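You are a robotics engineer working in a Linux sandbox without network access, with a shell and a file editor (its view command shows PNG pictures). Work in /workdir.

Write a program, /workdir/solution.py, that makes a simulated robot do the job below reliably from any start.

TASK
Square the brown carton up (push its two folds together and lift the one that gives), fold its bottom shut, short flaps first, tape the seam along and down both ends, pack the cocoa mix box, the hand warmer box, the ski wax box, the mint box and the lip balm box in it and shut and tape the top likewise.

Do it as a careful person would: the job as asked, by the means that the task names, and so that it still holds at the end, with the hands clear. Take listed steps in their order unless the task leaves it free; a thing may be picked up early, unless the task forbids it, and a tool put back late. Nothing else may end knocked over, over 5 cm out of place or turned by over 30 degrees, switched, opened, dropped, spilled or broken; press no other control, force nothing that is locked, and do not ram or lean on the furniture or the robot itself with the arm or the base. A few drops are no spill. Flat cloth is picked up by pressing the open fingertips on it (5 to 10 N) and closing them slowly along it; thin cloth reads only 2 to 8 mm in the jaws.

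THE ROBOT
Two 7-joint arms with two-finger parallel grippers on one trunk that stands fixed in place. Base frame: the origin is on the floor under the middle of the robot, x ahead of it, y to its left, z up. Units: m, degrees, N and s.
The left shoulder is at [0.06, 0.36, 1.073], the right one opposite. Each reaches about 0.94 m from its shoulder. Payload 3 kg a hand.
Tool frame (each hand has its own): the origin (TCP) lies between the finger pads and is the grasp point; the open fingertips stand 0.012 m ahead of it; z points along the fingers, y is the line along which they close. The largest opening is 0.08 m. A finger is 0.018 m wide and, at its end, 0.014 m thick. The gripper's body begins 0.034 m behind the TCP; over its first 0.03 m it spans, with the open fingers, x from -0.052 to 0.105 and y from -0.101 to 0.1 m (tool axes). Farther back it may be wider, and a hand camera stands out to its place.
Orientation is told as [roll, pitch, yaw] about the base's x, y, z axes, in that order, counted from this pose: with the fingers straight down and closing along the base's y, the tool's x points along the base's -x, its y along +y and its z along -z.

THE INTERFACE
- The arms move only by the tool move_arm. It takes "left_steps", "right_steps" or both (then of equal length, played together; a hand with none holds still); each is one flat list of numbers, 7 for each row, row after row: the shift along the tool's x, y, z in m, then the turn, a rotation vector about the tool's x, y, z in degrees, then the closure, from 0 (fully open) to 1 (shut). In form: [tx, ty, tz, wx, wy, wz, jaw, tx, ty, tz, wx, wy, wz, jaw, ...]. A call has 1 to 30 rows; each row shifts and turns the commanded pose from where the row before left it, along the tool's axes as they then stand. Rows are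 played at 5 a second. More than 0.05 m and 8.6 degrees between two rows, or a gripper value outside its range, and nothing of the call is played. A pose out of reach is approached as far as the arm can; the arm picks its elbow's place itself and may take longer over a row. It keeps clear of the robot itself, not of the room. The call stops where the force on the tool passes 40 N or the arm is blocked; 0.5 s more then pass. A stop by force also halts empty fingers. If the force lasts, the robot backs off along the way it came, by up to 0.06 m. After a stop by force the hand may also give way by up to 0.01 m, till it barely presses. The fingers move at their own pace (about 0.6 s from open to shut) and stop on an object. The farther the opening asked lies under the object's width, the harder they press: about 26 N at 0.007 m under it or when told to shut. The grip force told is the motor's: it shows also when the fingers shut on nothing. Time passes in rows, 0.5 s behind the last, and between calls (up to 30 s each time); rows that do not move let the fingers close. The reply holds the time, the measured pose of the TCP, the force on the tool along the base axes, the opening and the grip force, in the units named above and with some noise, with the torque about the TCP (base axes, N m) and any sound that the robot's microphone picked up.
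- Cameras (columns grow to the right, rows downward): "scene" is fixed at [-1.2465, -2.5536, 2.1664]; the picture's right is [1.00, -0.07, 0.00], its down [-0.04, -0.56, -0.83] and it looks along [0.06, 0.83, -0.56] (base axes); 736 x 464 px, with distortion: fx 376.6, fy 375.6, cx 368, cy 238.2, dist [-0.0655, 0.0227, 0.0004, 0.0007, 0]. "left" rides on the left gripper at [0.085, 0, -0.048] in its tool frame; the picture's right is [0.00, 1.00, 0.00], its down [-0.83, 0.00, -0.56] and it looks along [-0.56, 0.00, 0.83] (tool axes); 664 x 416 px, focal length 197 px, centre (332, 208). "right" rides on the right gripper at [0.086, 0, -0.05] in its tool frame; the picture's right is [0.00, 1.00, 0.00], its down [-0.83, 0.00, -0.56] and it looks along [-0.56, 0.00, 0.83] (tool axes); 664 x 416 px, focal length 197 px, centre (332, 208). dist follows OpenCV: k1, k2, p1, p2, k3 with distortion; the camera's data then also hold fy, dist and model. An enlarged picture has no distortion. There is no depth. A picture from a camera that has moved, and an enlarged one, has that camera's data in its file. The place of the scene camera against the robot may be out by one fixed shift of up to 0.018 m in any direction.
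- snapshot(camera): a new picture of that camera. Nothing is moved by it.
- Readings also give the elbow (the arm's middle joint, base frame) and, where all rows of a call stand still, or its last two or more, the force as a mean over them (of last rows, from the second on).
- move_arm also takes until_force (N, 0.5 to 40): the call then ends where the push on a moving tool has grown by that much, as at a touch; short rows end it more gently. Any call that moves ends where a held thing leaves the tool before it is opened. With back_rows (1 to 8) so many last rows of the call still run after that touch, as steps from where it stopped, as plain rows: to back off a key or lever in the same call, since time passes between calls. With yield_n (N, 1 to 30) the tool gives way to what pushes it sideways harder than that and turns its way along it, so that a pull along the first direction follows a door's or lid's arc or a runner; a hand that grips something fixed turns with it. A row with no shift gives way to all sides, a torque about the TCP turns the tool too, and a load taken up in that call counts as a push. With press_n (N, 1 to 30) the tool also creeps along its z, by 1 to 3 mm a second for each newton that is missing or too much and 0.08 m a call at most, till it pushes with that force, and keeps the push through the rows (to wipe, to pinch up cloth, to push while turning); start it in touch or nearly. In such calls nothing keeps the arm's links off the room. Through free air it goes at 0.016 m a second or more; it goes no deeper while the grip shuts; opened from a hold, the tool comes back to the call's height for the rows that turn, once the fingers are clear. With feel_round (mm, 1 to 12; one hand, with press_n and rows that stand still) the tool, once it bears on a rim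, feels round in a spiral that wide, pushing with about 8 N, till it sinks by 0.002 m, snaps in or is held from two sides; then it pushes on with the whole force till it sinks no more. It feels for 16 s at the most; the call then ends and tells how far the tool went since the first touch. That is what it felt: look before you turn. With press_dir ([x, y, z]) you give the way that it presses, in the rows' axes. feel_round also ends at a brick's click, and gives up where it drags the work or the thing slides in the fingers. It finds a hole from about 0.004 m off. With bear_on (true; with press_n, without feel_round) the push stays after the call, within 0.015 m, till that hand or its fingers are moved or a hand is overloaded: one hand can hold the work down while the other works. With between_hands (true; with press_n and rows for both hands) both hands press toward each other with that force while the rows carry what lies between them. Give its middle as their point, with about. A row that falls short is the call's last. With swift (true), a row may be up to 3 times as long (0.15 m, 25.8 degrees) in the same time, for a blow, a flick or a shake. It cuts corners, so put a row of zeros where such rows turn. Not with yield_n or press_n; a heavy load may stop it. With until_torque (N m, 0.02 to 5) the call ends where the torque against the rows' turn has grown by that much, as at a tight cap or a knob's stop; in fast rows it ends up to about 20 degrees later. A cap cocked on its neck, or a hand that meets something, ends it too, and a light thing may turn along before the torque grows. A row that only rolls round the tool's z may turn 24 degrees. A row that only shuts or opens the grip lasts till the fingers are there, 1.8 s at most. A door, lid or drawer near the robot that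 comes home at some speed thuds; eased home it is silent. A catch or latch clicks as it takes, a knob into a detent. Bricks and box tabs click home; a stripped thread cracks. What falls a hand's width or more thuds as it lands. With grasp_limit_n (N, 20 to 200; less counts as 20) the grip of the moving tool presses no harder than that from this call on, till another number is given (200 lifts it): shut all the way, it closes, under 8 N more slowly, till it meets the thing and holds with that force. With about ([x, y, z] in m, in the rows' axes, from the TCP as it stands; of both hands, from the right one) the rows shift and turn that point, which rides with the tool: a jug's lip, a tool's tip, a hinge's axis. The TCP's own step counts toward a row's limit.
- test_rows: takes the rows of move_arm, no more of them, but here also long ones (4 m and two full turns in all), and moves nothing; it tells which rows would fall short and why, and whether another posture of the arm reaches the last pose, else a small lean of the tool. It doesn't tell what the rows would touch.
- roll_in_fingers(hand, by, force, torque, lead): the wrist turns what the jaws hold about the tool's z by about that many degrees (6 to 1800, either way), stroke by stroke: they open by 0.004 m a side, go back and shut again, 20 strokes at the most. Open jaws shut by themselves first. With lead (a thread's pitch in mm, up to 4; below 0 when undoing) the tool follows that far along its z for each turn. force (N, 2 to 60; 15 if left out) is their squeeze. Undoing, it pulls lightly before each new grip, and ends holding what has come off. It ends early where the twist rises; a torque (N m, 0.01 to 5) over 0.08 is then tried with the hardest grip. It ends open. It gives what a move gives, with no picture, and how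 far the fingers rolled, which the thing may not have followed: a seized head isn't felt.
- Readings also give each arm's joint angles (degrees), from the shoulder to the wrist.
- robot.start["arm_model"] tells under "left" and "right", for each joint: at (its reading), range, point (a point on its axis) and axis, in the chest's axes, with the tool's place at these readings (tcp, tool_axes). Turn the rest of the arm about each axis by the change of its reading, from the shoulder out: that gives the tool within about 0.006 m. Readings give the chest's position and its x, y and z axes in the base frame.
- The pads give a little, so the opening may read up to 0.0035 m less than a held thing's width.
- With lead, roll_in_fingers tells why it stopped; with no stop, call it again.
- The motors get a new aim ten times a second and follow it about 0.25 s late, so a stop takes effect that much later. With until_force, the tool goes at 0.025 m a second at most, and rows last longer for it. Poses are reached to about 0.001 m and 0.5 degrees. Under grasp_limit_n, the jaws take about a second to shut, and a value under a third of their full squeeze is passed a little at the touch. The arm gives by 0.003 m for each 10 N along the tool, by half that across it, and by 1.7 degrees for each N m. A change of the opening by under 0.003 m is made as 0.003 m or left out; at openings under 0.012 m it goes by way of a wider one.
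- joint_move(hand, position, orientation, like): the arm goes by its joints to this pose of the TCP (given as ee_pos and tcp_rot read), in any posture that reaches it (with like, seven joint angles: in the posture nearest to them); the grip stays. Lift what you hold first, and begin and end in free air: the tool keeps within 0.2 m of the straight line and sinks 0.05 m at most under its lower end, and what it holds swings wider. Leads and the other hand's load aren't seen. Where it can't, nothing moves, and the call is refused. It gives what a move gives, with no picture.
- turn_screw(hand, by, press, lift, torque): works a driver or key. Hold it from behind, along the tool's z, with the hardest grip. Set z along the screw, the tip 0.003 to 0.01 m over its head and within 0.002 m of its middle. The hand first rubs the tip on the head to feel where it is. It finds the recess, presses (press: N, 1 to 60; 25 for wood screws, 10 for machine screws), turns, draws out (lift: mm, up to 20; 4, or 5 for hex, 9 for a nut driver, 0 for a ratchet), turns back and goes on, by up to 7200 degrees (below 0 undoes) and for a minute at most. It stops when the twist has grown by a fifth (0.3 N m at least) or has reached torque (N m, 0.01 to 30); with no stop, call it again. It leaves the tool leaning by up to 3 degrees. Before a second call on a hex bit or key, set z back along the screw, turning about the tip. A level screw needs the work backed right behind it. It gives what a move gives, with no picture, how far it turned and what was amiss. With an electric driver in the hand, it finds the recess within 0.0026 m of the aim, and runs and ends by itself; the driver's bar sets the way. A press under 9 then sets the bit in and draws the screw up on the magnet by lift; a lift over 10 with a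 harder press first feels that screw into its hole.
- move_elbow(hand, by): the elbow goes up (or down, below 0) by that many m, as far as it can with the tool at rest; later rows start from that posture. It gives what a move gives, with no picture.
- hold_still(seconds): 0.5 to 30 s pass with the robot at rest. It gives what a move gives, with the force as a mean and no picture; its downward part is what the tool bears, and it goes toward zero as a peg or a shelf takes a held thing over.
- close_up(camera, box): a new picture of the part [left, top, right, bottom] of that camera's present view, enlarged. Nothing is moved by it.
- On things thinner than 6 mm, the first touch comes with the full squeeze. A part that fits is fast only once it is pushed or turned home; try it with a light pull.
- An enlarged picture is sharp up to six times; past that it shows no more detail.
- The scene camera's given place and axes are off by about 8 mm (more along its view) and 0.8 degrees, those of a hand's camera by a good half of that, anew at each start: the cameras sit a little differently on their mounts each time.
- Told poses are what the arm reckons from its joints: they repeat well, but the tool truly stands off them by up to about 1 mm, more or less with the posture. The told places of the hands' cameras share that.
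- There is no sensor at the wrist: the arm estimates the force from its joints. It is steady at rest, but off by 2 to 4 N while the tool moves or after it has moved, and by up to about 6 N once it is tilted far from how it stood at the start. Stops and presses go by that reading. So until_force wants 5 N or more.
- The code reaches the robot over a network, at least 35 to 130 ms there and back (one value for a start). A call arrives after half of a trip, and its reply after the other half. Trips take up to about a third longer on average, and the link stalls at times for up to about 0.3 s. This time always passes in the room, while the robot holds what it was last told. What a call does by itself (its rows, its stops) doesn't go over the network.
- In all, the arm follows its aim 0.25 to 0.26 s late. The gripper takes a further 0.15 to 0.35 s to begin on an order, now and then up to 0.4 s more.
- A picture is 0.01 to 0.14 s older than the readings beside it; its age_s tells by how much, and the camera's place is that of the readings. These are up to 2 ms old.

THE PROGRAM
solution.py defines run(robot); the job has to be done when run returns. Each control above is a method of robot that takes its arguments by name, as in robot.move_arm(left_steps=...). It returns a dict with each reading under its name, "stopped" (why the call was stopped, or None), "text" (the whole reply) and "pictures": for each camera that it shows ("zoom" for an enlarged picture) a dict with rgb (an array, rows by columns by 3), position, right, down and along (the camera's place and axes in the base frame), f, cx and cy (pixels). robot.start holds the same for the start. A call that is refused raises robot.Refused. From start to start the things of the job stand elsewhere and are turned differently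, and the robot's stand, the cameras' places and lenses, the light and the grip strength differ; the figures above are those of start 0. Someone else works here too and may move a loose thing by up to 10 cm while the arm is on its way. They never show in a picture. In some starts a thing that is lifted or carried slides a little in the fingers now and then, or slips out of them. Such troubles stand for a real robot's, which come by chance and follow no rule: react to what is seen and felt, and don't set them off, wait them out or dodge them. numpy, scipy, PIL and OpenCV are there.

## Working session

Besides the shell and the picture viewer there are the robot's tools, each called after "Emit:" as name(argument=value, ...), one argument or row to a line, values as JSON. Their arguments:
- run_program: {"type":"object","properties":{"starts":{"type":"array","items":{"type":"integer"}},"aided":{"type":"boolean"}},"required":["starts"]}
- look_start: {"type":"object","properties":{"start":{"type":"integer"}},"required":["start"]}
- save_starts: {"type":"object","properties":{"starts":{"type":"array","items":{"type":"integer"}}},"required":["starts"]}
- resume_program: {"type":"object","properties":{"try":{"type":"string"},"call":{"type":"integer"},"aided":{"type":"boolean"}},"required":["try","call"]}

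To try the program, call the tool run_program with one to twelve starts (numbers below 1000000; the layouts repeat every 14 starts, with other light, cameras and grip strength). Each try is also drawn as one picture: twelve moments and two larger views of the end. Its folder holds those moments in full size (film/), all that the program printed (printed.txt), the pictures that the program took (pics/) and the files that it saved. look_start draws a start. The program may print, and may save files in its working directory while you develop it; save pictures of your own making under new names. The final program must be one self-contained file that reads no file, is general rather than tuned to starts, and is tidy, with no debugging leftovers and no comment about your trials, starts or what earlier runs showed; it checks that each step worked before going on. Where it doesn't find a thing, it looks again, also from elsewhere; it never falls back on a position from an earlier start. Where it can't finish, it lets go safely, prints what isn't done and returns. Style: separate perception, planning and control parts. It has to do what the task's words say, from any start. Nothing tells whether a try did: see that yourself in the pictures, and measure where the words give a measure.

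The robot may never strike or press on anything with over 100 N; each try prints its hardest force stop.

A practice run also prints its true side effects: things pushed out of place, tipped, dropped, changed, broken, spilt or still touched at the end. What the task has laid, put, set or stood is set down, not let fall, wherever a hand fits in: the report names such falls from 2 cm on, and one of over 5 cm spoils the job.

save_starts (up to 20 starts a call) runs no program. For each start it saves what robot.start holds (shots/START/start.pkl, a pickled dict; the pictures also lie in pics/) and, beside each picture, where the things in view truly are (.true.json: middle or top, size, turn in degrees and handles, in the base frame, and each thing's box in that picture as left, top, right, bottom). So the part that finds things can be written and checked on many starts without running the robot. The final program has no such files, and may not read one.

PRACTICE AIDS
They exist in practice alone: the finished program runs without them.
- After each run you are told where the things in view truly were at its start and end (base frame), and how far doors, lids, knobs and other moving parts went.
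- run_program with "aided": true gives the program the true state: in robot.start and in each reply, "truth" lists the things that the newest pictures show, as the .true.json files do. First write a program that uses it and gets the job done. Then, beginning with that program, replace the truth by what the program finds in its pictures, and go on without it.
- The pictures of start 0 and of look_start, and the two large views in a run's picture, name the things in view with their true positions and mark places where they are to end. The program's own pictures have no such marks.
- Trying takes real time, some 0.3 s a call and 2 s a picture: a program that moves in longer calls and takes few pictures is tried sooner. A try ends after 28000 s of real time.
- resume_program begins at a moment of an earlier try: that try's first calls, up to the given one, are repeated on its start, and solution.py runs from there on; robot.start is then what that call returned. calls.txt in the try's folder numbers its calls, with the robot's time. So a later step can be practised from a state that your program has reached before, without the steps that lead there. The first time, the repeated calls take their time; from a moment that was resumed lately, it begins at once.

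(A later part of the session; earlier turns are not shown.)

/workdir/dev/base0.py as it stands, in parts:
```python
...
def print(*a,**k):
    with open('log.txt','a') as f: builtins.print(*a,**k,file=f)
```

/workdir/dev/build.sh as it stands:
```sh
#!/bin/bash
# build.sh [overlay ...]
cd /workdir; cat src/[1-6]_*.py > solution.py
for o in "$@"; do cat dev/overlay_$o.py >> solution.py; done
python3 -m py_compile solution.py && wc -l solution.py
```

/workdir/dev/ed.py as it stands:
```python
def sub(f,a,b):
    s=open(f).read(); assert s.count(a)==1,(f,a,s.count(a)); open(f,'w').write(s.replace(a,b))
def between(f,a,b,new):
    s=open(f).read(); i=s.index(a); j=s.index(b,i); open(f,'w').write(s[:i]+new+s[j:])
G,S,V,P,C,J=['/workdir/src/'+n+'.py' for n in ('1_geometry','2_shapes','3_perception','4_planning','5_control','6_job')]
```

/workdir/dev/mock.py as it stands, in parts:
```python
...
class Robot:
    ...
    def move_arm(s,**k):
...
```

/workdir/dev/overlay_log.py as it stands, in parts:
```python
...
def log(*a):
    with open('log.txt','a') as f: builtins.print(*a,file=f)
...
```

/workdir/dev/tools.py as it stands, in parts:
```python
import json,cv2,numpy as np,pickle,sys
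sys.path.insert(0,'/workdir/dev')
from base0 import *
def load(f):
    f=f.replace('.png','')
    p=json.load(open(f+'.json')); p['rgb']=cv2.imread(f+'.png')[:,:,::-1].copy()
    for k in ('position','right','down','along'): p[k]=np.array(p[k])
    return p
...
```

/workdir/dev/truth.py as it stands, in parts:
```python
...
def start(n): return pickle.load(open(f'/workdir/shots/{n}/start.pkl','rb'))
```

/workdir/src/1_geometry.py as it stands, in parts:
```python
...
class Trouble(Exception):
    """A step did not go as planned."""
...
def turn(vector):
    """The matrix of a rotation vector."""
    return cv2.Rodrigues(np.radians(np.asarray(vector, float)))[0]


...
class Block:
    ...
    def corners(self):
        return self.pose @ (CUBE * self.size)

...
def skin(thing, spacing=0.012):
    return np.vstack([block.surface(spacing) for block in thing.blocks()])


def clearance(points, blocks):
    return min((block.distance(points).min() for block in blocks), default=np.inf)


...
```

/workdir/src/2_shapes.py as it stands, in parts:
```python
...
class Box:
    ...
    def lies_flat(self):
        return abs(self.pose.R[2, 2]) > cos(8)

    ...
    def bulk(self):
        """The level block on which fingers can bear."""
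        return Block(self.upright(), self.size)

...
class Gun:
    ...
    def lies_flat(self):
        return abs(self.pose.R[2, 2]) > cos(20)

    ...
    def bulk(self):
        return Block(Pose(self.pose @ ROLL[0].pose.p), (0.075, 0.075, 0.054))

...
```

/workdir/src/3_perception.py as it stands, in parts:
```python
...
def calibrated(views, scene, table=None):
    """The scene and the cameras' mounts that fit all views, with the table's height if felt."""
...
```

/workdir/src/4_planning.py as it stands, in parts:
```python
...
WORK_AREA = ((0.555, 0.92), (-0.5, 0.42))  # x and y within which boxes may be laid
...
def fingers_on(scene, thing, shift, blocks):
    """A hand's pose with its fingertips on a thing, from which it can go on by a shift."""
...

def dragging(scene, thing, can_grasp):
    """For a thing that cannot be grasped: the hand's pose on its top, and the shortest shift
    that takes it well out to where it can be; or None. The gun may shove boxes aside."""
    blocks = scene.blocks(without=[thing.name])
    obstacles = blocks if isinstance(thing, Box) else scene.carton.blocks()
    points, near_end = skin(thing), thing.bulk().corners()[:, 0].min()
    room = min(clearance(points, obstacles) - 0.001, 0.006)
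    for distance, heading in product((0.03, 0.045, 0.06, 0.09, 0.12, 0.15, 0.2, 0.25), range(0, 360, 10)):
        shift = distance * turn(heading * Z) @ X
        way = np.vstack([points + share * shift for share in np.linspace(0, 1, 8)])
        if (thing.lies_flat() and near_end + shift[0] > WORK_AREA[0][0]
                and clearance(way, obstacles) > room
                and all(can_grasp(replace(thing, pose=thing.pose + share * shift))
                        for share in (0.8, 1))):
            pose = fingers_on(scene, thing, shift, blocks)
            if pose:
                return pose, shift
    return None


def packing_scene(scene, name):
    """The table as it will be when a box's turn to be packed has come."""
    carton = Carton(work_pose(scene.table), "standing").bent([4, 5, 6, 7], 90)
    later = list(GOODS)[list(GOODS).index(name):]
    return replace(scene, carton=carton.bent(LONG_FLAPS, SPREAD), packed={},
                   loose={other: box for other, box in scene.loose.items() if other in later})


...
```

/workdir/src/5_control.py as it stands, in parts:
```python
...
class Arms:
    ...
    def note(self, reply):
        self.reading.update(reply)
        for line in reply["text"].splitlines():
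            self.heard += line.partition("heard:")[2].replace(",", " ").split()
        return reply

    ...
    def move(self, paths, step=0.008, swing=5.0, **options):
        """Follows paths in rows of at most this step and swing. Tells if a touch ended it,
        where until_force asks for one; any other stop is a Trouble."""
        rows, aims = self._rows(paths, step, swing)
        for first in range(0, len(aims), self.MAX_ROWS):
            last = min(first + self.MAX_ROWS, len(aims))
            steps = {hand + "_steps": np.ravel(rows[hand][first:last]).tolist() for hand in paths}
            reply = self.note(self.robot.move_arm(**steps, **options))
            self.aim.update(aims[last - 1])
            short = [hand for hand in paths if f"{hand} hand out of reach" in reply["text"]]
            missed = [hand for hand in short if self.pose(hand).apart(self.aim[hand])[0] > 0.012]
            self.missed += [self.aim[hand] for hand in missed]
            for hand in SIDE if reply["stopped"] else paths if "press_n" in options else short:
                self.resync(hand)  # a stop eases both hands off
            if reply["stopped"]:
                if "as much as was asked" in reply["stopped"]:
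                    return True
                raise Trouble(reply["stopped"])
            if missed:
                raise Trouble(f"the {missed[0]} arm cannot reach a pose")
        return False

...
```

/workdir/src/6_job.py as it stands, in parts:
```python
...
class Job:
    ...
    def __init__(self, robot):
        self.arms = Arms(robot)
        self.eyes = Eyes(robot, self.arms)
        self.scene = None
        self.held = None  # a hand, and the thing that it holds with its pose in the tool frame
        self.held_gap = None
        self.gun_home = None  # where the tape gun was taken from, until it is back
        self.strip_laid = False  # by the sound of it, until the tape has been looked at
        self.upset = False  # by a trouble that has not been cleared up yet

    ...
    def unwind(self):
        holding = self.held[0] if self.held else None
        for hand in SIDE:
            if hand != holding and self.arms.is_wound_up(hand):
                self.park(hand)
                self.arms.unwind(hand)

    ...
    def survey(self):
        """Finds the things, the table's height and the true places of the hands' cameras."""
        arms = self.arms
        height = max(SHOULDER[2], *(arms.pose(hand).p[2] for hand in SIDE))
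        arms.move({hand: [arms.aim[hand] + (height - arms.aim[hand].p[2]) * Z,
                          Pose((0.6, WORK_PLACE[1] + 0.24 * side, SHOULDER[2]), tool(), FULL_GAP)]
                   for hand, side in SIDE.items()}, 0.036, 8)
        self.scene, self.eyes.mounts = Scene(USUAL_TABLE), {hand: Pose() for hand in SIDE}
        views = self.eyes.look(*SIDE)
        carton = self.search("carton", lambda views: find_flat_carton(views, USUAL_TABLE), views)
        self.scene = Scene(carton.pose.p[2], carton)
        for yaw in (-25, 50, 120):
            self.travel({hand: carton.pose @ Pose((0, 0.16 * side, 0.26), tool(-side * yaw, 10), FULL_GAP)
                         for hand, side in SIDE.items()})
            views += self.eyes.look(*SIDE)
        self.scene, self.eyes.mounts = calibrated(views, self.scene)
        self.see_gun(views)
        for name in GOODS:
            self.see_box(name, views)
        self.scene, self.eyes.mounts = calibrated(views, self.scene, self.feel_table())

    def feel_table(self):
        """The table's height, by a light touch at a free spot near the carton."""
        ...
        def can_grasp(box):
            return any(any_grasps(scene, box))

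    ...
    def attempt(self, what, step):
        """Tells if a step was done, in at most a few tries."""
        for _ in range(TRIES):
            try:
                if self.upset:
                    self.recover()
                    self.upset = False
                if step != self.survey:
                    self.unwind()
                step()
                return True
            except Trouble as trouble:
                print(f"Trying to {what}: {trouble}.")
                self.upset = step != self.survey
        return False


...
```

Emit:
run_program(
  starts=[12,13],
  aided=true,
)

```text
start 12: the program ran to its end; ended at 972 s after 463 calls; force stops 0; side effects: none; picture: runs/069_start12/film.png
truly, at the start (base frame, m): cocoa mix box middle [0.89, 0.273, 0.758], turned 105.0 degrees; brown carton inside top [0.686, -0.006, 0.818], turned -112.0 degrees; hand warmer box middle [0.656, 0.341, 0.758], turned 40.0 degrees; ski wax box middle [0.691, 0.203, 0.754], turned 26.0 degrees; mint box middle [0.601, -0.346, 0.752], turned -3.0 degrees; lip balm box middle [0.907, -0.228, 0.751], turned -169.0 degrees; brown carton back wall middle [0.671, -0.162, 0.751], turned to 178.0 degrees (shut 90.0, open 0.0); brown carton back top flap middle [0.754, -0.195, 0.751], turned to 0.0 degrees (shut 90.0, open 0.0); brown carton right bottom flap middle [0.579, -0.163, 0.744], turned to -0.0 degrees (shut 90.0, open 0.0); brown carton back bottom flap middle [0.589, -0.129, 0.751], turned to 0.0 degrees (shut 90.0, open 0.0); brown carton front top flap middle [0.81, -0.056, 0.742], turned to 0.0 degrees (shut 90.0, open 0.0); brown carton front bottom flap middle [0.645, 0.01, 0.742], turned to 0.0 degrees (shut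 90.0, open 0.0); brown carton left wall middle [0.74, 0.01, 0.748], turned to 2.0 degrees (shut 90.0, open 0.0); red tape gun middle [0.78, -0.477, 0.769], turned -5.0 degrees; brown carton left top flap middle [0.819, -0.022, 0.748], turned to 0.0 degrees (shut 90.0, open 0.0); brown carton left bottom flap middle [0.661, 0.041, 0.748], turned to 0.0 degrees (shut 90.0, open 0.0)
truly, at the end (base frame, m): brown carton middle [0.687, 0.015, 0.866], turned 167.0 degrees; cocoa mix box middle [0.817, 0.277, 0.758], turned -122.0 degrees; hand warmer box middle [0.656, 0.341, 0.758], turned 40.0 degrees; ski wax box middle [0.691, 0.203, 0.754], turned 26.0 degrees; mint box middle [0.547, -0.311, 0.752], turned -1.0 degrees; lip balm box middle [0.632, -0.297, 0.751], turned 72.0 degrees; red tape gun middle [0.791, -0.473, 0.769], turned -5.0 degrees; brown carton front bottom flap middle [0.681, -0.008, 0.947], turned to 38.7 degrees (shut 90.0, open 0.0); brown carton right bottom flap middle [0.597, -0.042, 0.916], turned to 86.1 degrees (shut 90.0, open 0.0); brown carton back wall middle [0.651, -0.134, 0.866], turned to 90.2 degrees (shut 90.0, open 0.0); brown carton right wall middle [0.56, -0.034, 0.866], turned to 89.8 degrees (shut 90.0, open 0.0); brown carton back bottom flap middle [0.656, -0.11, 0.946], turned to 39.8 degrees (shut 90.0, open 0.0); brown carton left bottom flap middle [0.74, -0.076, 0.916], turned to 86.0 degrees (shut 90.0, open 0.0); brown carton front top flap middle [0.686, 0.014, 0.778], turned to 1.6 degrees (shut 90.0, open 0.0); brown carton right top flap middle [0.56, -0.033, 0.782], turned to 0.0 degrees (shut 90.0, open 0.0)
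truly, parts that move: brown carton back wall turns from 90 (shut) to 0 (open) degrees: 178 at the start, 45 to 178 on the way, 90.2 at the end; brown carton back top flap turns from 90 (shut) to 0 (open) degrees: 0 at the start, -2.3 to 2.4 on the way, 1.6 at the end; brown carton right bottom flap turns from 90 (shut) to 0 (open) degrees: -0 at the start, -0 to 102 on the way, 86.1 at the end; brown carton back bottom flap turns from 90 (shut) to 0 (open) degrees: 0 at the start, -120.7 to 90.3 on the way, 39.8 at the end; brown carton front top flap turns from 90 (shut) to 0 (open) degrees: 0 at the start, -0.3 to 1.6 on the way, 1.6 at the end; brown carton front bottom flap turns from 90 (shut) to 0 (open) degrees: 0 at the start, -123.7 to 90.4 on the way, 38.7 at the end; brown carton left wall turns from 90 (shut) to 0 (open) degrees: 2 at the start, 2 to 135 on the way, 89.8 at the end; brown carton left top flap turns from 90 (shut) to 0 (open) degrees: 0 at the start, 0 to 0 on the way, 0 at the end

start 13: the program ran to its end; ended at 0 s after 0 calls; force stops 0; side effects: none; picture: runs/069_start13/film.png
truly, at the start (base frame, m): brown carton middle [0.731, -0.002, 0.742], turned -99.0 degrees; cocoa mix box middle [0.866, 0.187, 0.758], turned -17.0 degrees; brown carton inside top [0.687, 0.005, 0.818], turned -99.0 degrees; hand warmer box middle [0.672, 0.302, 0.758], turned -157.0 degrees; ski wax box middle [0.637, 0.188, 0.754], turned 47.0 degrees; mint box middle [0.763, -0.333, 0.752], turned -29.0 degrees; lip balm box middle [0.88, -0.3, 0.751], turned -141.0 degrees; brown carton left bottom flap middle [0.652, 0.046, 0.748], turned to 0.0 degrees (shut 90.0, open 0.0); brown carton front bottom flap middle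 [0.643, 0.012, 0.742], turned to 0.0 degrees (shut 90.0, open 0.0); brown carton left wall middle [0.736, 0.032, 0.748], turned to 2.0 degrees (shut 90.0, open 0.0)
truly, at the end (base frame, m): brown carton middle [0.731, -0.002, 0.742], turned -99.0 degrees; cocoa mix box middle [0.866, 0.187, 0.758], turned -17.0 degrees; brown carton inside top [0.687, 0.005, 0.818], turned -99.0 degrees; hand warmer box middle [0.672, 0.302, 0.758], turned -157.0 degrees; ski wax box middle [0.637, 0.188, 0.754], turned 47.0 degrees; mint box middle [0.763, -0.333, 0.752], turned -29.0 degrees; lip balm box middle [0.88, -0.3, 0.751], turned -141.0 degrees; brown carton left bottom flap middle [0.652, 0.046, 0.748], turned to 0.0 degrees (shut 90.0, open 0.0); brown carton front bottom flap middle [0.643, 0.012, 0.742], turned to 0.0 degrees (shut 90.0, open 0.0); brown carton left wall middle [0.736, 0.032, 0.748], turned to 2.0 degrees (shut 90.0, open 0.0)
truly, parts that move: brown carton left bottom flap turns from 90 (shut) to 0 (open) degrees: 0 at the start, 0 to 0 on the way, 0 at the end; brown carton front bottom flap turns from 90 (shut) to 0 (open) degrees: 0 at the start, 0 to 0 on the way, 0 at the end; brown carton left wall turns from 90 (shut) to 0 (open) degrees: 2 at the start, 2 to 2 on the way, 2 at the end
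CRASH AttributeError("'NoneType' object has no attribute 'table'")
```

```bash
cd /workdir; cat > dev/drop.sh <<'EOF'
#!/bin/bash
for d in /workdir/runs/$1*; do echo $d; grep "PROBE\|TROUBLE\|Error\|swing_gun\|drag_gun\|see gun.*\(OFF\|MOVED\)\|NOTF" $d/log.txt | sed 's/ q\[[^]]*\]//g' | sed "s/'name': 'red tape gun', //; s/'size.*'yaw/'yaw/; s/'box.*//; s/'foot_top.*//; s/ [bflr][BT]-*[0-9]*//g; s/ l wall[0-9]*//" | cut -c1-${2:-150} | head -${3:-70}; done
EOF
chmod +x dev/drop.sh; dev/drop.sh 069
```

```text
/workdir/runs/069_start12
PROBE drop 0 15 31
PROBE lies {'centre': [0.825, -0.505, 0.767], 'yaw': -172.0, 'tilt': 176, 
   see gun [136, 137]: tape gun[690,-572,777] yaw-173.1 tilt4 ag0.75 MOVED 0.232 176  
   see gun [139]: tape gun[689,-572,769] yaw-172.4 tilt5 ag0.94 MOVED 0.008 4 OFF[-2,2,-7]-0 fl0  
  141 t325.4 drag_gun>drag r[787,-500,813]F[-2,0,-1]w27 [687,15,866]167/90
  142 t332.0 drag_gun>drag r[674,-404,810]F[3,-2,13]w27 [687,15,866]167/90
  143 t334.0 drag_gun>drag r[638,-373,810]F[4,-2,14]w27 [687,15,866]167/90
  144 t335.8 drag_gun>drag r[634,-372,891]F[0,1,-2]w27 [687,15,866]167/90
   see gun [149, 150]: tape gun[543,-445,766] yaw-173.3 tilt5 ag0.81 OFF[-4,5,-10]-1 fl0  
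   see gun [152]: tape gun[544,-447,773] yaw-172.6 tilt4 ag0.94 OFF[-3,2,-3]-1 fl0  
  154 t349.7 ready_gun>swing_gun_over r[813,-380,761]F[-1,0,0]w55 [687,15,866]167/90
  155 t352.3 swing_gun_over>grip r[813,-380,760]F[-1,0,0]w22 [687,15,866]167/90
  156 t357.6 ready_gun>swing_gun_over r[694,-377,1096]F[-1,0,-6]w22 [687,15,866]167/90
  157 t363.0 swing_gun_over>travel r[880,-506,1077]F[0,0,-3]w22 [687,15,866]167/90
  158 t369.6 ready_gun>swing_gun_over r[648,-505,965]F[0,-1,-1]w22 [687,15,866]167/90
  159 t374.4 ready_gun>swing_gun_over r[522,-505,773]F[0,0,0]w22 [687,15,866]167/90
  160 t375.6 swing_gun_over>grip r[522,-504,773]F[-1,1,0]w55 [687,15,866]167/90
  161 t377.3 ready_gun>swing_gun_over r[523,-504,852]F[-1,0,-1]w55 [687,15,866]167/90
   see gun [166, 167]: tape gun[808,-538,769] yaw-0.4 tilt0 ag0.93 MOVED 0.279 177  
PROBE result True {'centre': [0.783, -0.475, 0.769], 'yaw': -5.0, 'tilt': 0, 
PROBE drop 1 12 31
PROBE lies {'centre': [0.854, -0.394, 0.767], 'yaw': -137.0, 'tilt': 176, 
   see gun [204, 205]: tape gun[782,-525,777] yaw-137.6 tilt4 ag0.77 MOVED 0.140 176  
   see gun [207]: tape gun[782,-529,770] yaw-137.0 tilt5 ag0.88 MOVED 0.008 4 OFF[-3,-2,-6]0 fl0  
  209 t457.2 drag_gun>drag r[818,-413,813]F[-2,-2,2]w27 [687,15,866]167/90
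  210 t463.8 drag_gun>drag r[671,-412,810]F[4,-1,13]w27 [687,15,866]167/90
  211 t465.7 drag_gun>drag r[622,-412,810]F[4,0,13]w27 [687,15,866]167/90
  212 t467.5 drag_gun>drag r[619,-412,893]F[1,0,0]w27 [687,15,866]167/90
   see gun [217, 218]: tape gun[589,-525,770] yaw-136.7 tilt2 ag0.83 MOVED 0.008 3 OFF[0,1,-8]0 fl0  
   see gun [220]: tape gun[588,-526,767] yaw-136.8 tilt3 ag0.81 OFF[-1,0,-11]0 fl0  
  222 t481.0 ready_gun>swing_gun_over r[766,-314,772]F[0,0,0]w55 [687,15,866]167/90
  223 t483.9 swing_gun_over>grip r[766,-314,771]F[0,0,-1]w22 [687,15,866]167/90
  224 t490.0 ready_gun>swing_gun_over r[668,-380,1102]F[1,1,-5]w22 [687,15,866]167/90
  225 t496.6 swing_gun_over>travel r[881,-503,1077]F[0,0,-4]w22 [687,15,866]167/90
  226 t503.5 ready_gun>swing_gun_over r[649,-504,964]F[-2,-2,0]w22 [687,15,866]167/90
  227 t508.3 ready_gun>swing_gun_over r[524,-502,772]F[0,-1,2]w22 [687,15,866]167/90
  228 t510.4 swing_gun_over>grip r[524,-503,771]F[0,0,0]w55 [687,15,866]167/90
  229 t512.2 ready_gun>swing_gun_over r[524,-503,850]F[0,0,-2]w55 [687,15,866]167/90
   see gun [234, 235]: tape gun[809,-535,769] yaw-0.2 tilt0 ag0.92 MOVED 0.221 179  
PROBE result True {'centre': [0.786, -0.475, 0.769], 'yaw': -5.0, 'tilt': 0, 
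PROBE drop 2 20 31
PROBE lies {'centre': [0.903, -0.225, 0.776], 'yaw': -171.0, 'tilt': 10, 
   see gun [272, 273]: tape gun[742,-205,806] yaw-170.4 tilt11 ag0.76 MOVED 0.381 166  
   see box [272, 273]: None  NOTFOUND lip balm box
   see box [275, 276]: None  NOTFOUND lip balm box
   see box [278, 279]: None  NOTFOUND lip balm box
   see box [281, 282]: None  NOTFOUND lip balm box
   see box [284, 285]: None 3s NOTFOUND lip balm box
   see gun [290]: tape gun[754,-203,809] yaw-170.6 tilt17 ag0.72 MOVED 0.013 6 OFF[-1,-6,33]0 fl0  
   see gun [292]: tape gun[756,-197,804] yaw-171.3 tilt11 ag0.82 MOVED 0.009 8 OFF[1,1,28]-0 fl0  
  294 t634.4 drag_gun>drag r[870,-236,827]F[1,-1,1]w38 [687,15,866]167/90
  295 t641.0 drag_gun>drag r[744,-308,825]F[6,4,13]w38 [687,15,866]167/90
  296 t642.8 drag_gun>drag r[740,-310,906]F[1,1,-3]w38 [687,15,866]167/90
   see gun [301, 302]: tape gun[635,-265,769] yaw-173.0 tilt0 ag0.75 MOVED 0.036 11 OFF[6,3,-7]-1 fl0  
   see box [301, 302]: None  NOTFOUND lip balm box
   see box [304, 305]: None  NOTFOUND lip balm box
   see box [307, 308]: None  NOTFOUND lip balm box
   see box [310, 311]: None 3s NOTFOUND lip balm box
   see box [313, 314]: None 4s NOTFOUND lip balm box
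   see gun [317]: tape gun[631,-266,803] yaw-172.4 tilt13 ag0.83 MOVED 0.035 13 OFF[1,1,27]-0 fl0  
  319 t690.9 drag_gun>drag r[743,-310,822]F[0,1,-1]w27 [687,15,866]167/90
  320 t694.5 drag_gun>drag r[716,-343,822]F[1,1,13]w27 [687,15,866]167/90
  321 t696.2 drag_gun>drag r[714,-344,903]F[-1,2,-1]w27 [687,15,866]167/90
   see gun [326, 327]: tape gun[636,-268,801] yaw164.7 tilt18 ag0.81 MOVED 0.047 25 OFF[3,-3,23]-0 fl0  
   see box [326, 327]: None  NOTFOUND lip balm box
   see box [329, 330]: None  NOTFOUND lip balm box
   see box [332, 333]: None  NOTFOUND lip balm box
   see box [335, 336]: None  NOTFOUND lip balm box
   see box [338, 339]: None 3s NOTFOUND lip balm box
   see gun [342]: tape gun[615,-330,799] yaw164.6 tilt10 ag0.75 MOVED 0.066 172 OFF[-18,-65,21]-0 fl0  
/workdir/runs/069_start13
AttributeError: 'NoneType' object has no attribute 'table'
```

```bash
cd /workdir; dev/drop.sh 069_start12 150 200 | tail -n +72; tail -12 runs/069_start13/log.txt; python3 -c "
import pickle
for s in range(14):
    try: d=pickle.load(open(f'shots/{s}/start.pkl','rb')); print(s,d['left_joint angles'],d['right_joint angles'],d['left_ee_pos'],d['right_ee_pos'])
    except Exception as e: print(s,e)"
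```

```text
   see gun [344]: tape gun[634,-263,763] yaw163.2 tilt7 ag0.82 MOVED 0.079 164 OFF[2,3,-15]-2 fl0  
   see gun [346]: tape gun[632,-265,795] yaw164.5 tilt12 ag0.91 MOVED 0.032 19 OFF[-1,0,17]-1 fl0  
   see gun [348]: tape gun[631,-267,801] yaw164.5 tilt17 ag0.76 OFF[-1,-1,23]-0 fl0  
  350 t743.4 ready_gun>swing_gun_over r[886,-370,771]F[1,3,1]w55 [687,15,866]167/90
  351 t745.5 swing_gun_over>grip r[886,-370,771]F[2,3,1]w22 [687,15,866]167/90
  352 t750.9 ready_gun>swing_gun_over r[769,-356,1104]F[0,2,-4]w22 [687,15,866]167/90
  353 t756.5 swing_gun_over>travel r[881,-504,1077]F[1,0,-5]w22 [687,15,866]167/90
  354 t763.2 ready_gun>swing_gun_over r[649,-504,965]F[2,0,-2]w22 [687,15,866]167/90
  355 t768.0 ready_gun>swing_gun_over r[524,-504,774]F[0,-1,4]w22 [687,15,866]167/90
  356 t770.0 swing_gun_over>grip r[524,-504,775]F[-1,0,0]w55 [687,15,866]167/90
  357 t771.8 ready_gun>swing_gun_over r[523,-504,852]F[0,-1,-1]w55 [687,15,866]167/90
   see gun [362, 363]: tape gun[814,-535,769] yaw0.2 tilt0 ag0.91 MOVED 0.326 164  
PROBE result True {'centre': [0.789, -0.474, 0.769], 'yaw': -5.0, 'tilt': 0, 
PROBE drop 3 8 31
PROBE lies {'centre': [0.85, -0.325, 0.767], 'yaw': -68.0, 'tilt': 174, 
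   see gun [402, 403]: tape gun[951,-435,777] yaw-67.6 tilt4 ag0.94 MOVED 0.103 178  
   see gun [405]: tape gun[957,-433,771] yaw-66.2 tilt5 ag0.82 MOVED 0.009 6 OFF[6,2,-5]3 fl0  
   see gun [407]: tape gun[952,-433,777] yaw-69.2 tilt4 ag0.75 MOVED 0.008 6  
  409 t860.8 drag_gun>drag r[862,-352,817]F[0,2,-2]w38 [687,15,866]167/90
  410 t865.5 drag_gun>drag r[807,-420,812]F[3,1,12]w38 [687,15,866]167/90
  411 t867.3 drag_gun>drag r[806,-422,891]F[1,1,-1]w38 [687,15,866]167/90
   see gun [416, 417]: tape gun[873,-516,769] yaw-86.9 tilt8 ag0.77 MOVED 0.027 20 OFF[-2,3,-7]5 fl0  
   see gun [419]: tape gun[879,-522,769] yaw-90.0 tilt3 ag0.66 OFF[4,-2,-7]2 fl0  
  421 t884.7 drag_gun>drag r[820,-416,818]F[-2,2,-1]w27 [687,15,866]167/90
  422 t887.9 drag_gun>drag r[801,-398,810]F[5,-2,14]w27 [687,15,866]167/90
  423 t889.7 drag_gun>drag r[799,-397,890]F[0,-1,-1]w27 [687,15,866]167/90
   see gun [428, 429]: tape gun[858,-499,770] yaw-91.6 tilt3 ag0.79 OFF[0,-1,-6]0 fl0  
   see gun [431]: tape gun[856,-501,770] yaw-92.5 tilt2 ag0.97 OFF[-3,-3,-6]-0 fl0  
  433 t904.0 ready_gun>swing_gun_over r[835,-223,763]F[-1,2,1]w55 [687,15,866]167/90
  434 t906.2 swing_gun_over>grip r[835,-223,763]F[0,1,1]w22 [687,15,866]167/90
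  435 t911.6 ready_gun>swing_gun_over r[813,-342,1095]F[-1,0,-6]w22 [687,15,866]167/90
  436 t918.3 swing_gun_over>travel r[862,-458,1082]F[0,1,-5]w22 [687,15,866]167/90
  437 t921.3 swing_gun_over>travel r[880,-501,1078]F[0,0,-3]w22 [687,15,866]167/90
  438 t927.9 ready_gun>swing_gun_over r[649,-502,964]F[2,0,-1]w22 [687,15,866]167/90
  439 t932.6 ready_gun>swing_gun_over r[524,-503,772]F[-1,0,-2]w22 [687,15,866]167/90
  440 t933.8 swing_gun_over>grip r[524,-503,772]F[0,1,-2]w55 [687,15,866]167/90
  441 t935.6 ready_gun>swing_gun_over r[525,-503,852]F[-1,0,-2]w55 [687,15,866]167/90
   see gun [446, 447]: tape gun[821,-537,769] yaw-0.4 tilt0 ag0.93 MOVED 0.050 178  
PROBE result True {'centre': [0.791, -0.473, 0.769], 'yaw': -5.0, 'tilt': 0, 
  File "solution.py", line 2206, in attempt
    self.unwind()
    ~~~~~~~~~~~^^
  File "solution.py", line 1653, in unwind
    self.park(hand)
    ~~~~~~~~~^^^^^^
  File "solution.py", line 1645, in park
    goals = {hand: parked(hand, self.scene.table) for hand in hands}
                                ^^^^^^^^^^^^^^^^
AttributeError: 'NoneType' object has no attribute 'table'

END call 0 t 0 real 0 cpu 1
0 [8.0, -6.4, 6.5, 128.1, 0.9, 58.3, 14.0] [11.2, -13.3, 6.8, 135.2, 1.8, 58.0, 16.9] [0.5488, 0.2326, 1.0577] [0.5019, -0.2142, 1.059]
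1 [14.5, -1.5, 5.5, 119.0, 0.2, 62.6, 19.8] [3.3, -5.1, 3.1, 129.4, 0.4, 55.7, 6.1] [0.5681, 0.1753, 1.08] [0.5625, -0.3035, 1.0396]
2 [14.0, -9.9, 5.5, 135.1, 1.1, 54.7, 18.7] [4.7, -1.0, 2.7, 122.2, 0.1, 58.9, 7.5] [0.509, 0.2001, 1.0371] [0.5914, -0.2902, 1.0554]
3 [9.9, -4.0, 5.1, 136.9, 0.5, 47.1, 14.7] [14.8, 10.8, 4.3, 118.7, -1.1, 50.6, 19.7] [0.5294, 0.2336, 0.9864] [0.6057, -0.1728, 0.981]
4 [13.2, -8.5, 5.1, 129.8, 0.8, 58.7, 17.7] [7.0, -2.1, 5.4, 122.9, 0.2, 59.2, 12.3] [0.5285, 0.2036, 1.0612] [0.5781, -0.2453, 1.0589]
5 [7.7, 9.9, 4.5, 117.5, -1.0, 52.6, 12.6] [7.0, 4.5, 4.7, 119.4, -0.5, 56.1, 11.9] [0.6261, 0.2394, 0.9952] [0.6085, -0.2474, 1.0289]
6 [0.9, -14.7, 0.2, 137.7, 0.0, 57.0, 1.1] [14.1, 19.1, 5.0, 95.7, -1.8, 65.3, 19.6] [0.5144, 0.351, 1.0528] [0.6786, -0.1534, 1.0522]
7 [15.0, -10.8, 6.7, 140.1, 1.6, 50.7, 20.4] [12.2, 9.5, 5.2, 106.8, -0.9, 63.7, 17.8] [0.4866, 0.1896, 1.012] [0.6357, -0.1826, 1.0686]
8 [16.4, -9.2, 5.6, 133.9, 1.1, 55.4, 21.3] [1.5, -4.8, 2.2, 123.2, 0.2, 61.7, 3.6] [0.5062, 0.1783, 1.0406] [0.5796, -0.3261, 1.0785]
9 [15.5, -6.4, 5.2, 127.2, 0.7, 59.3, 20.3] [13.4, -0.6, 4.1, 120.7, 0.1, 59.9, 17.5] [0.5335, 0.1796, 1.0637] [0.5754, -0.1976, 1.0614]
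10 [9.0, -7.1, 6.6, 132.5, 1.0, 54.7, 14.9] [4.8, 3.2, -0.2, 118.5, 0.0, 58.4, 4.5] [0.533, 0.2267, 1.034] [0.6159, -0.3163, 1.0454]
11 [1.4, -13.7, 4.8, 143.4, 1.4, 50.4, 5.2] [13.8, 0.3, 4.2, 122.7, 0.0, 57.0, 18.0] [0.4989, 0.3116, 1.0102] [0.5725, -0.1936, 1.0417]
12 [7.7, -16.7, 7.6, 144.7, 2.8, 51.8, 13.2] [7.1, 15.6, 4.9, 111.8, -1.7, 52.7, 12.8] [0.4751, 0.2453, 1.02] [0.6548, -0.237, 0.9808]
13 [5.8, -6.5, 5.3, 141.4, 0.9, 45.1, 10.5] [-42.0, 4.4, -0.6, 125.8, 0.1, 49.8, -42.6] [0.5156, 0.2703, 0.9761] [0.4582, -0.7265, 0.9898]
```

```bash
cd /workdir && sed -n 128,160p src/1_geometry.py; cat > /tmp/e8.py <<'EOF'
import sys; sys.path.insert(0,'/workdir/dev')
from ed import *
between(P,'def dragging(','def packing_scene(','''def dragging(scene, thing, can_grasp):
    """For a thing that cannot be grasped: the hand's pose on its top, and the shortest shift
    that takes it well out to where it can be; or None."""
    blocks = scene.blocks(without=[thing.name])
    points, near_end = skin(thing), thing.bulk().corners()[:, 0].min()

    def is_clear(shift):
        """The gun may shove those boxes aside that cannot get to the table's edge by it."""
        way = np.vstack([points + share * shift for share in np.linspace(0, 1, 8)])
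        obstacles = [box for box in scene.loose.values() if isinstance(thing, Box)
                     or box.pose.p[0] + shift[0] < WORK_AREA[0][0] + 0.02]
        return all(clearance(way, other.blocks()) > min(clearance(points, other.blocks()) - 0.001, 0.006)
                   for other in (scene.carton, *obstacles))

    for distance, heading in product((0.03, 0.045, 0.06, 0.09, 0.12, 0.15, 0.2, 0.25), range(0, 360, 10)):
        shift = distance * turn(heading * Z) @ X
        if (thing.lies_flat() and near_end + shift[0] > WORK_AREA[0][0] and is_clear(shift)
                and all(can_grasp(replace(thing, pose=thing.pose + share * shift))
                        for share in (0.8, 1))):
            pose = fingers_on(scene, thing, shift, blocks)
            if pose:
                return pose, shift
    return None


''')
sub(J,'''                if step != self.survey:
                    self.unwind()
''','''                if self.surveyed:
                    self.unwind()
''')
sub(J,'self.upset = step != self.survey','self.upset = self.surveyed')
sub(J,'''        self.scene = None
''','''        self.scene = None
        self.surveyed = False
''')
sub(J,'''self.scene, self.eyes.mounts = calibrated(views, self.scene, self.feel_table())
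''','''self.scene, self.eyes.mounts = calibrated(views, self.scene, self.feel_table())
        self.surveyed = True
''')
sub(C,'''            reply = self.note(self.robot.move_arm(**steps, **options))
''','''            try:
                reply = self.note(self.robot.move_arm(**steps, **options))
            except self.robot.Refused as refusal:
                raise Trouble(f"a move was refused ({refusal})") from refusal
''')
EOF
python3 /tmp/e8.py; dev/build.sh log check && python3 dev/mock.py | tail -2; cp -r src bak/src_12b
```

```text
    def corners(self):
        return self.pose @ (CUBE * self.size)

    def surface(self, spacing=0.008):
        axes = [np.linspace(-0.5, 0.5, int(np.ceil(s / spacing)) + 1) for s in self.size]
        grid = np.stack(np.meshgrid(*axes), axis=-1).reshape(-1, 3)
        return self.pose @ (grid[np.abs(grid).max(axis=1) > 0.499] * self.size)

    def distance(self, points):
        """From each point to the block; negative inside it."""
        beyond = np.abs((points - self.pose.p) @ self.pose.R) - self.size / 2
        return np.linalg.norm(np.maximum(beyond, 0), axis=1) + np.minimum(beyond.max(axis=1), 0)

    def hit(self, eye, rays):
        """How many of its own lengths each ray from an eye goes to meet the block, or inf."""
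        start, way = (eye - self.pose.p) @ self.pose.R, self.pose.R.T @ rays.T + 1e-12
        middle, half = -start[:, None] / way, self.size[:, None] / 2 / np.abs(way)
        enter, leave = (middle - half).max(axis=0), (middle + half).min(axis=0)
        return np.where((0 < enter) & (enter < leave), enter, np.inf)


def skin(thing, spacing=0.012):
    return np.vstack([block.surface(spacing) for block in thing.blocks()])


def clearance(points, blocks):
    return min((block.distance(points).min() for block in blocks), default=np.inf)


def first_hit(eye, rays, blocks):
    return np.min([block.hit(eye, rays) for block in blocks], axis=0)


2383 solution.py
Not done: pack the lip balm box; fold the short top flaps; fold the long top flaps; tape the top; put the tape gun back from the top.
mock done
```

```bash
cd /workdir && cat > /tmp/e9.py <<'EOF'
import sys; sys.path.insert(0,'/workdir/dev')
from ed import *
sub(P,'''                   for other in (scene.carton, *obstacles))
''','''                   for other in (scene.carton, *obstacles) if other.name != thing.name)
''')
EOF
python3 /tmp/e9.py; dev/build.sh log check && python3 dev/mock.py | tail -9 | cut -c1-150; cp -r src/* bak/src_12b
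```

```text
2383 solution.py
  376 t0.0 park>travel r[560,-400,1080]F[0,0,0]w80 q[70,0,0,120,0,60,0]  heard: rip, rip, rip, rip
  377 t0.0 unwind>unwind r[560,-400,1080]F[0,0,0]w80 q[0,0,0,120,0,60,0]  heard: rip, rip, rip, rip
  378 t0.0 park>travel l[560,280,1080]F[0,0,0]w80 q[0,0,0,120,0,60,0] r[560,-400,1080]F[0,0,0]w80 q[0,0,0,120,0,60,0]  heard: rip, rip, rip, rip
END call 378 t 0.0 real 31 cpu 31
mock done
```

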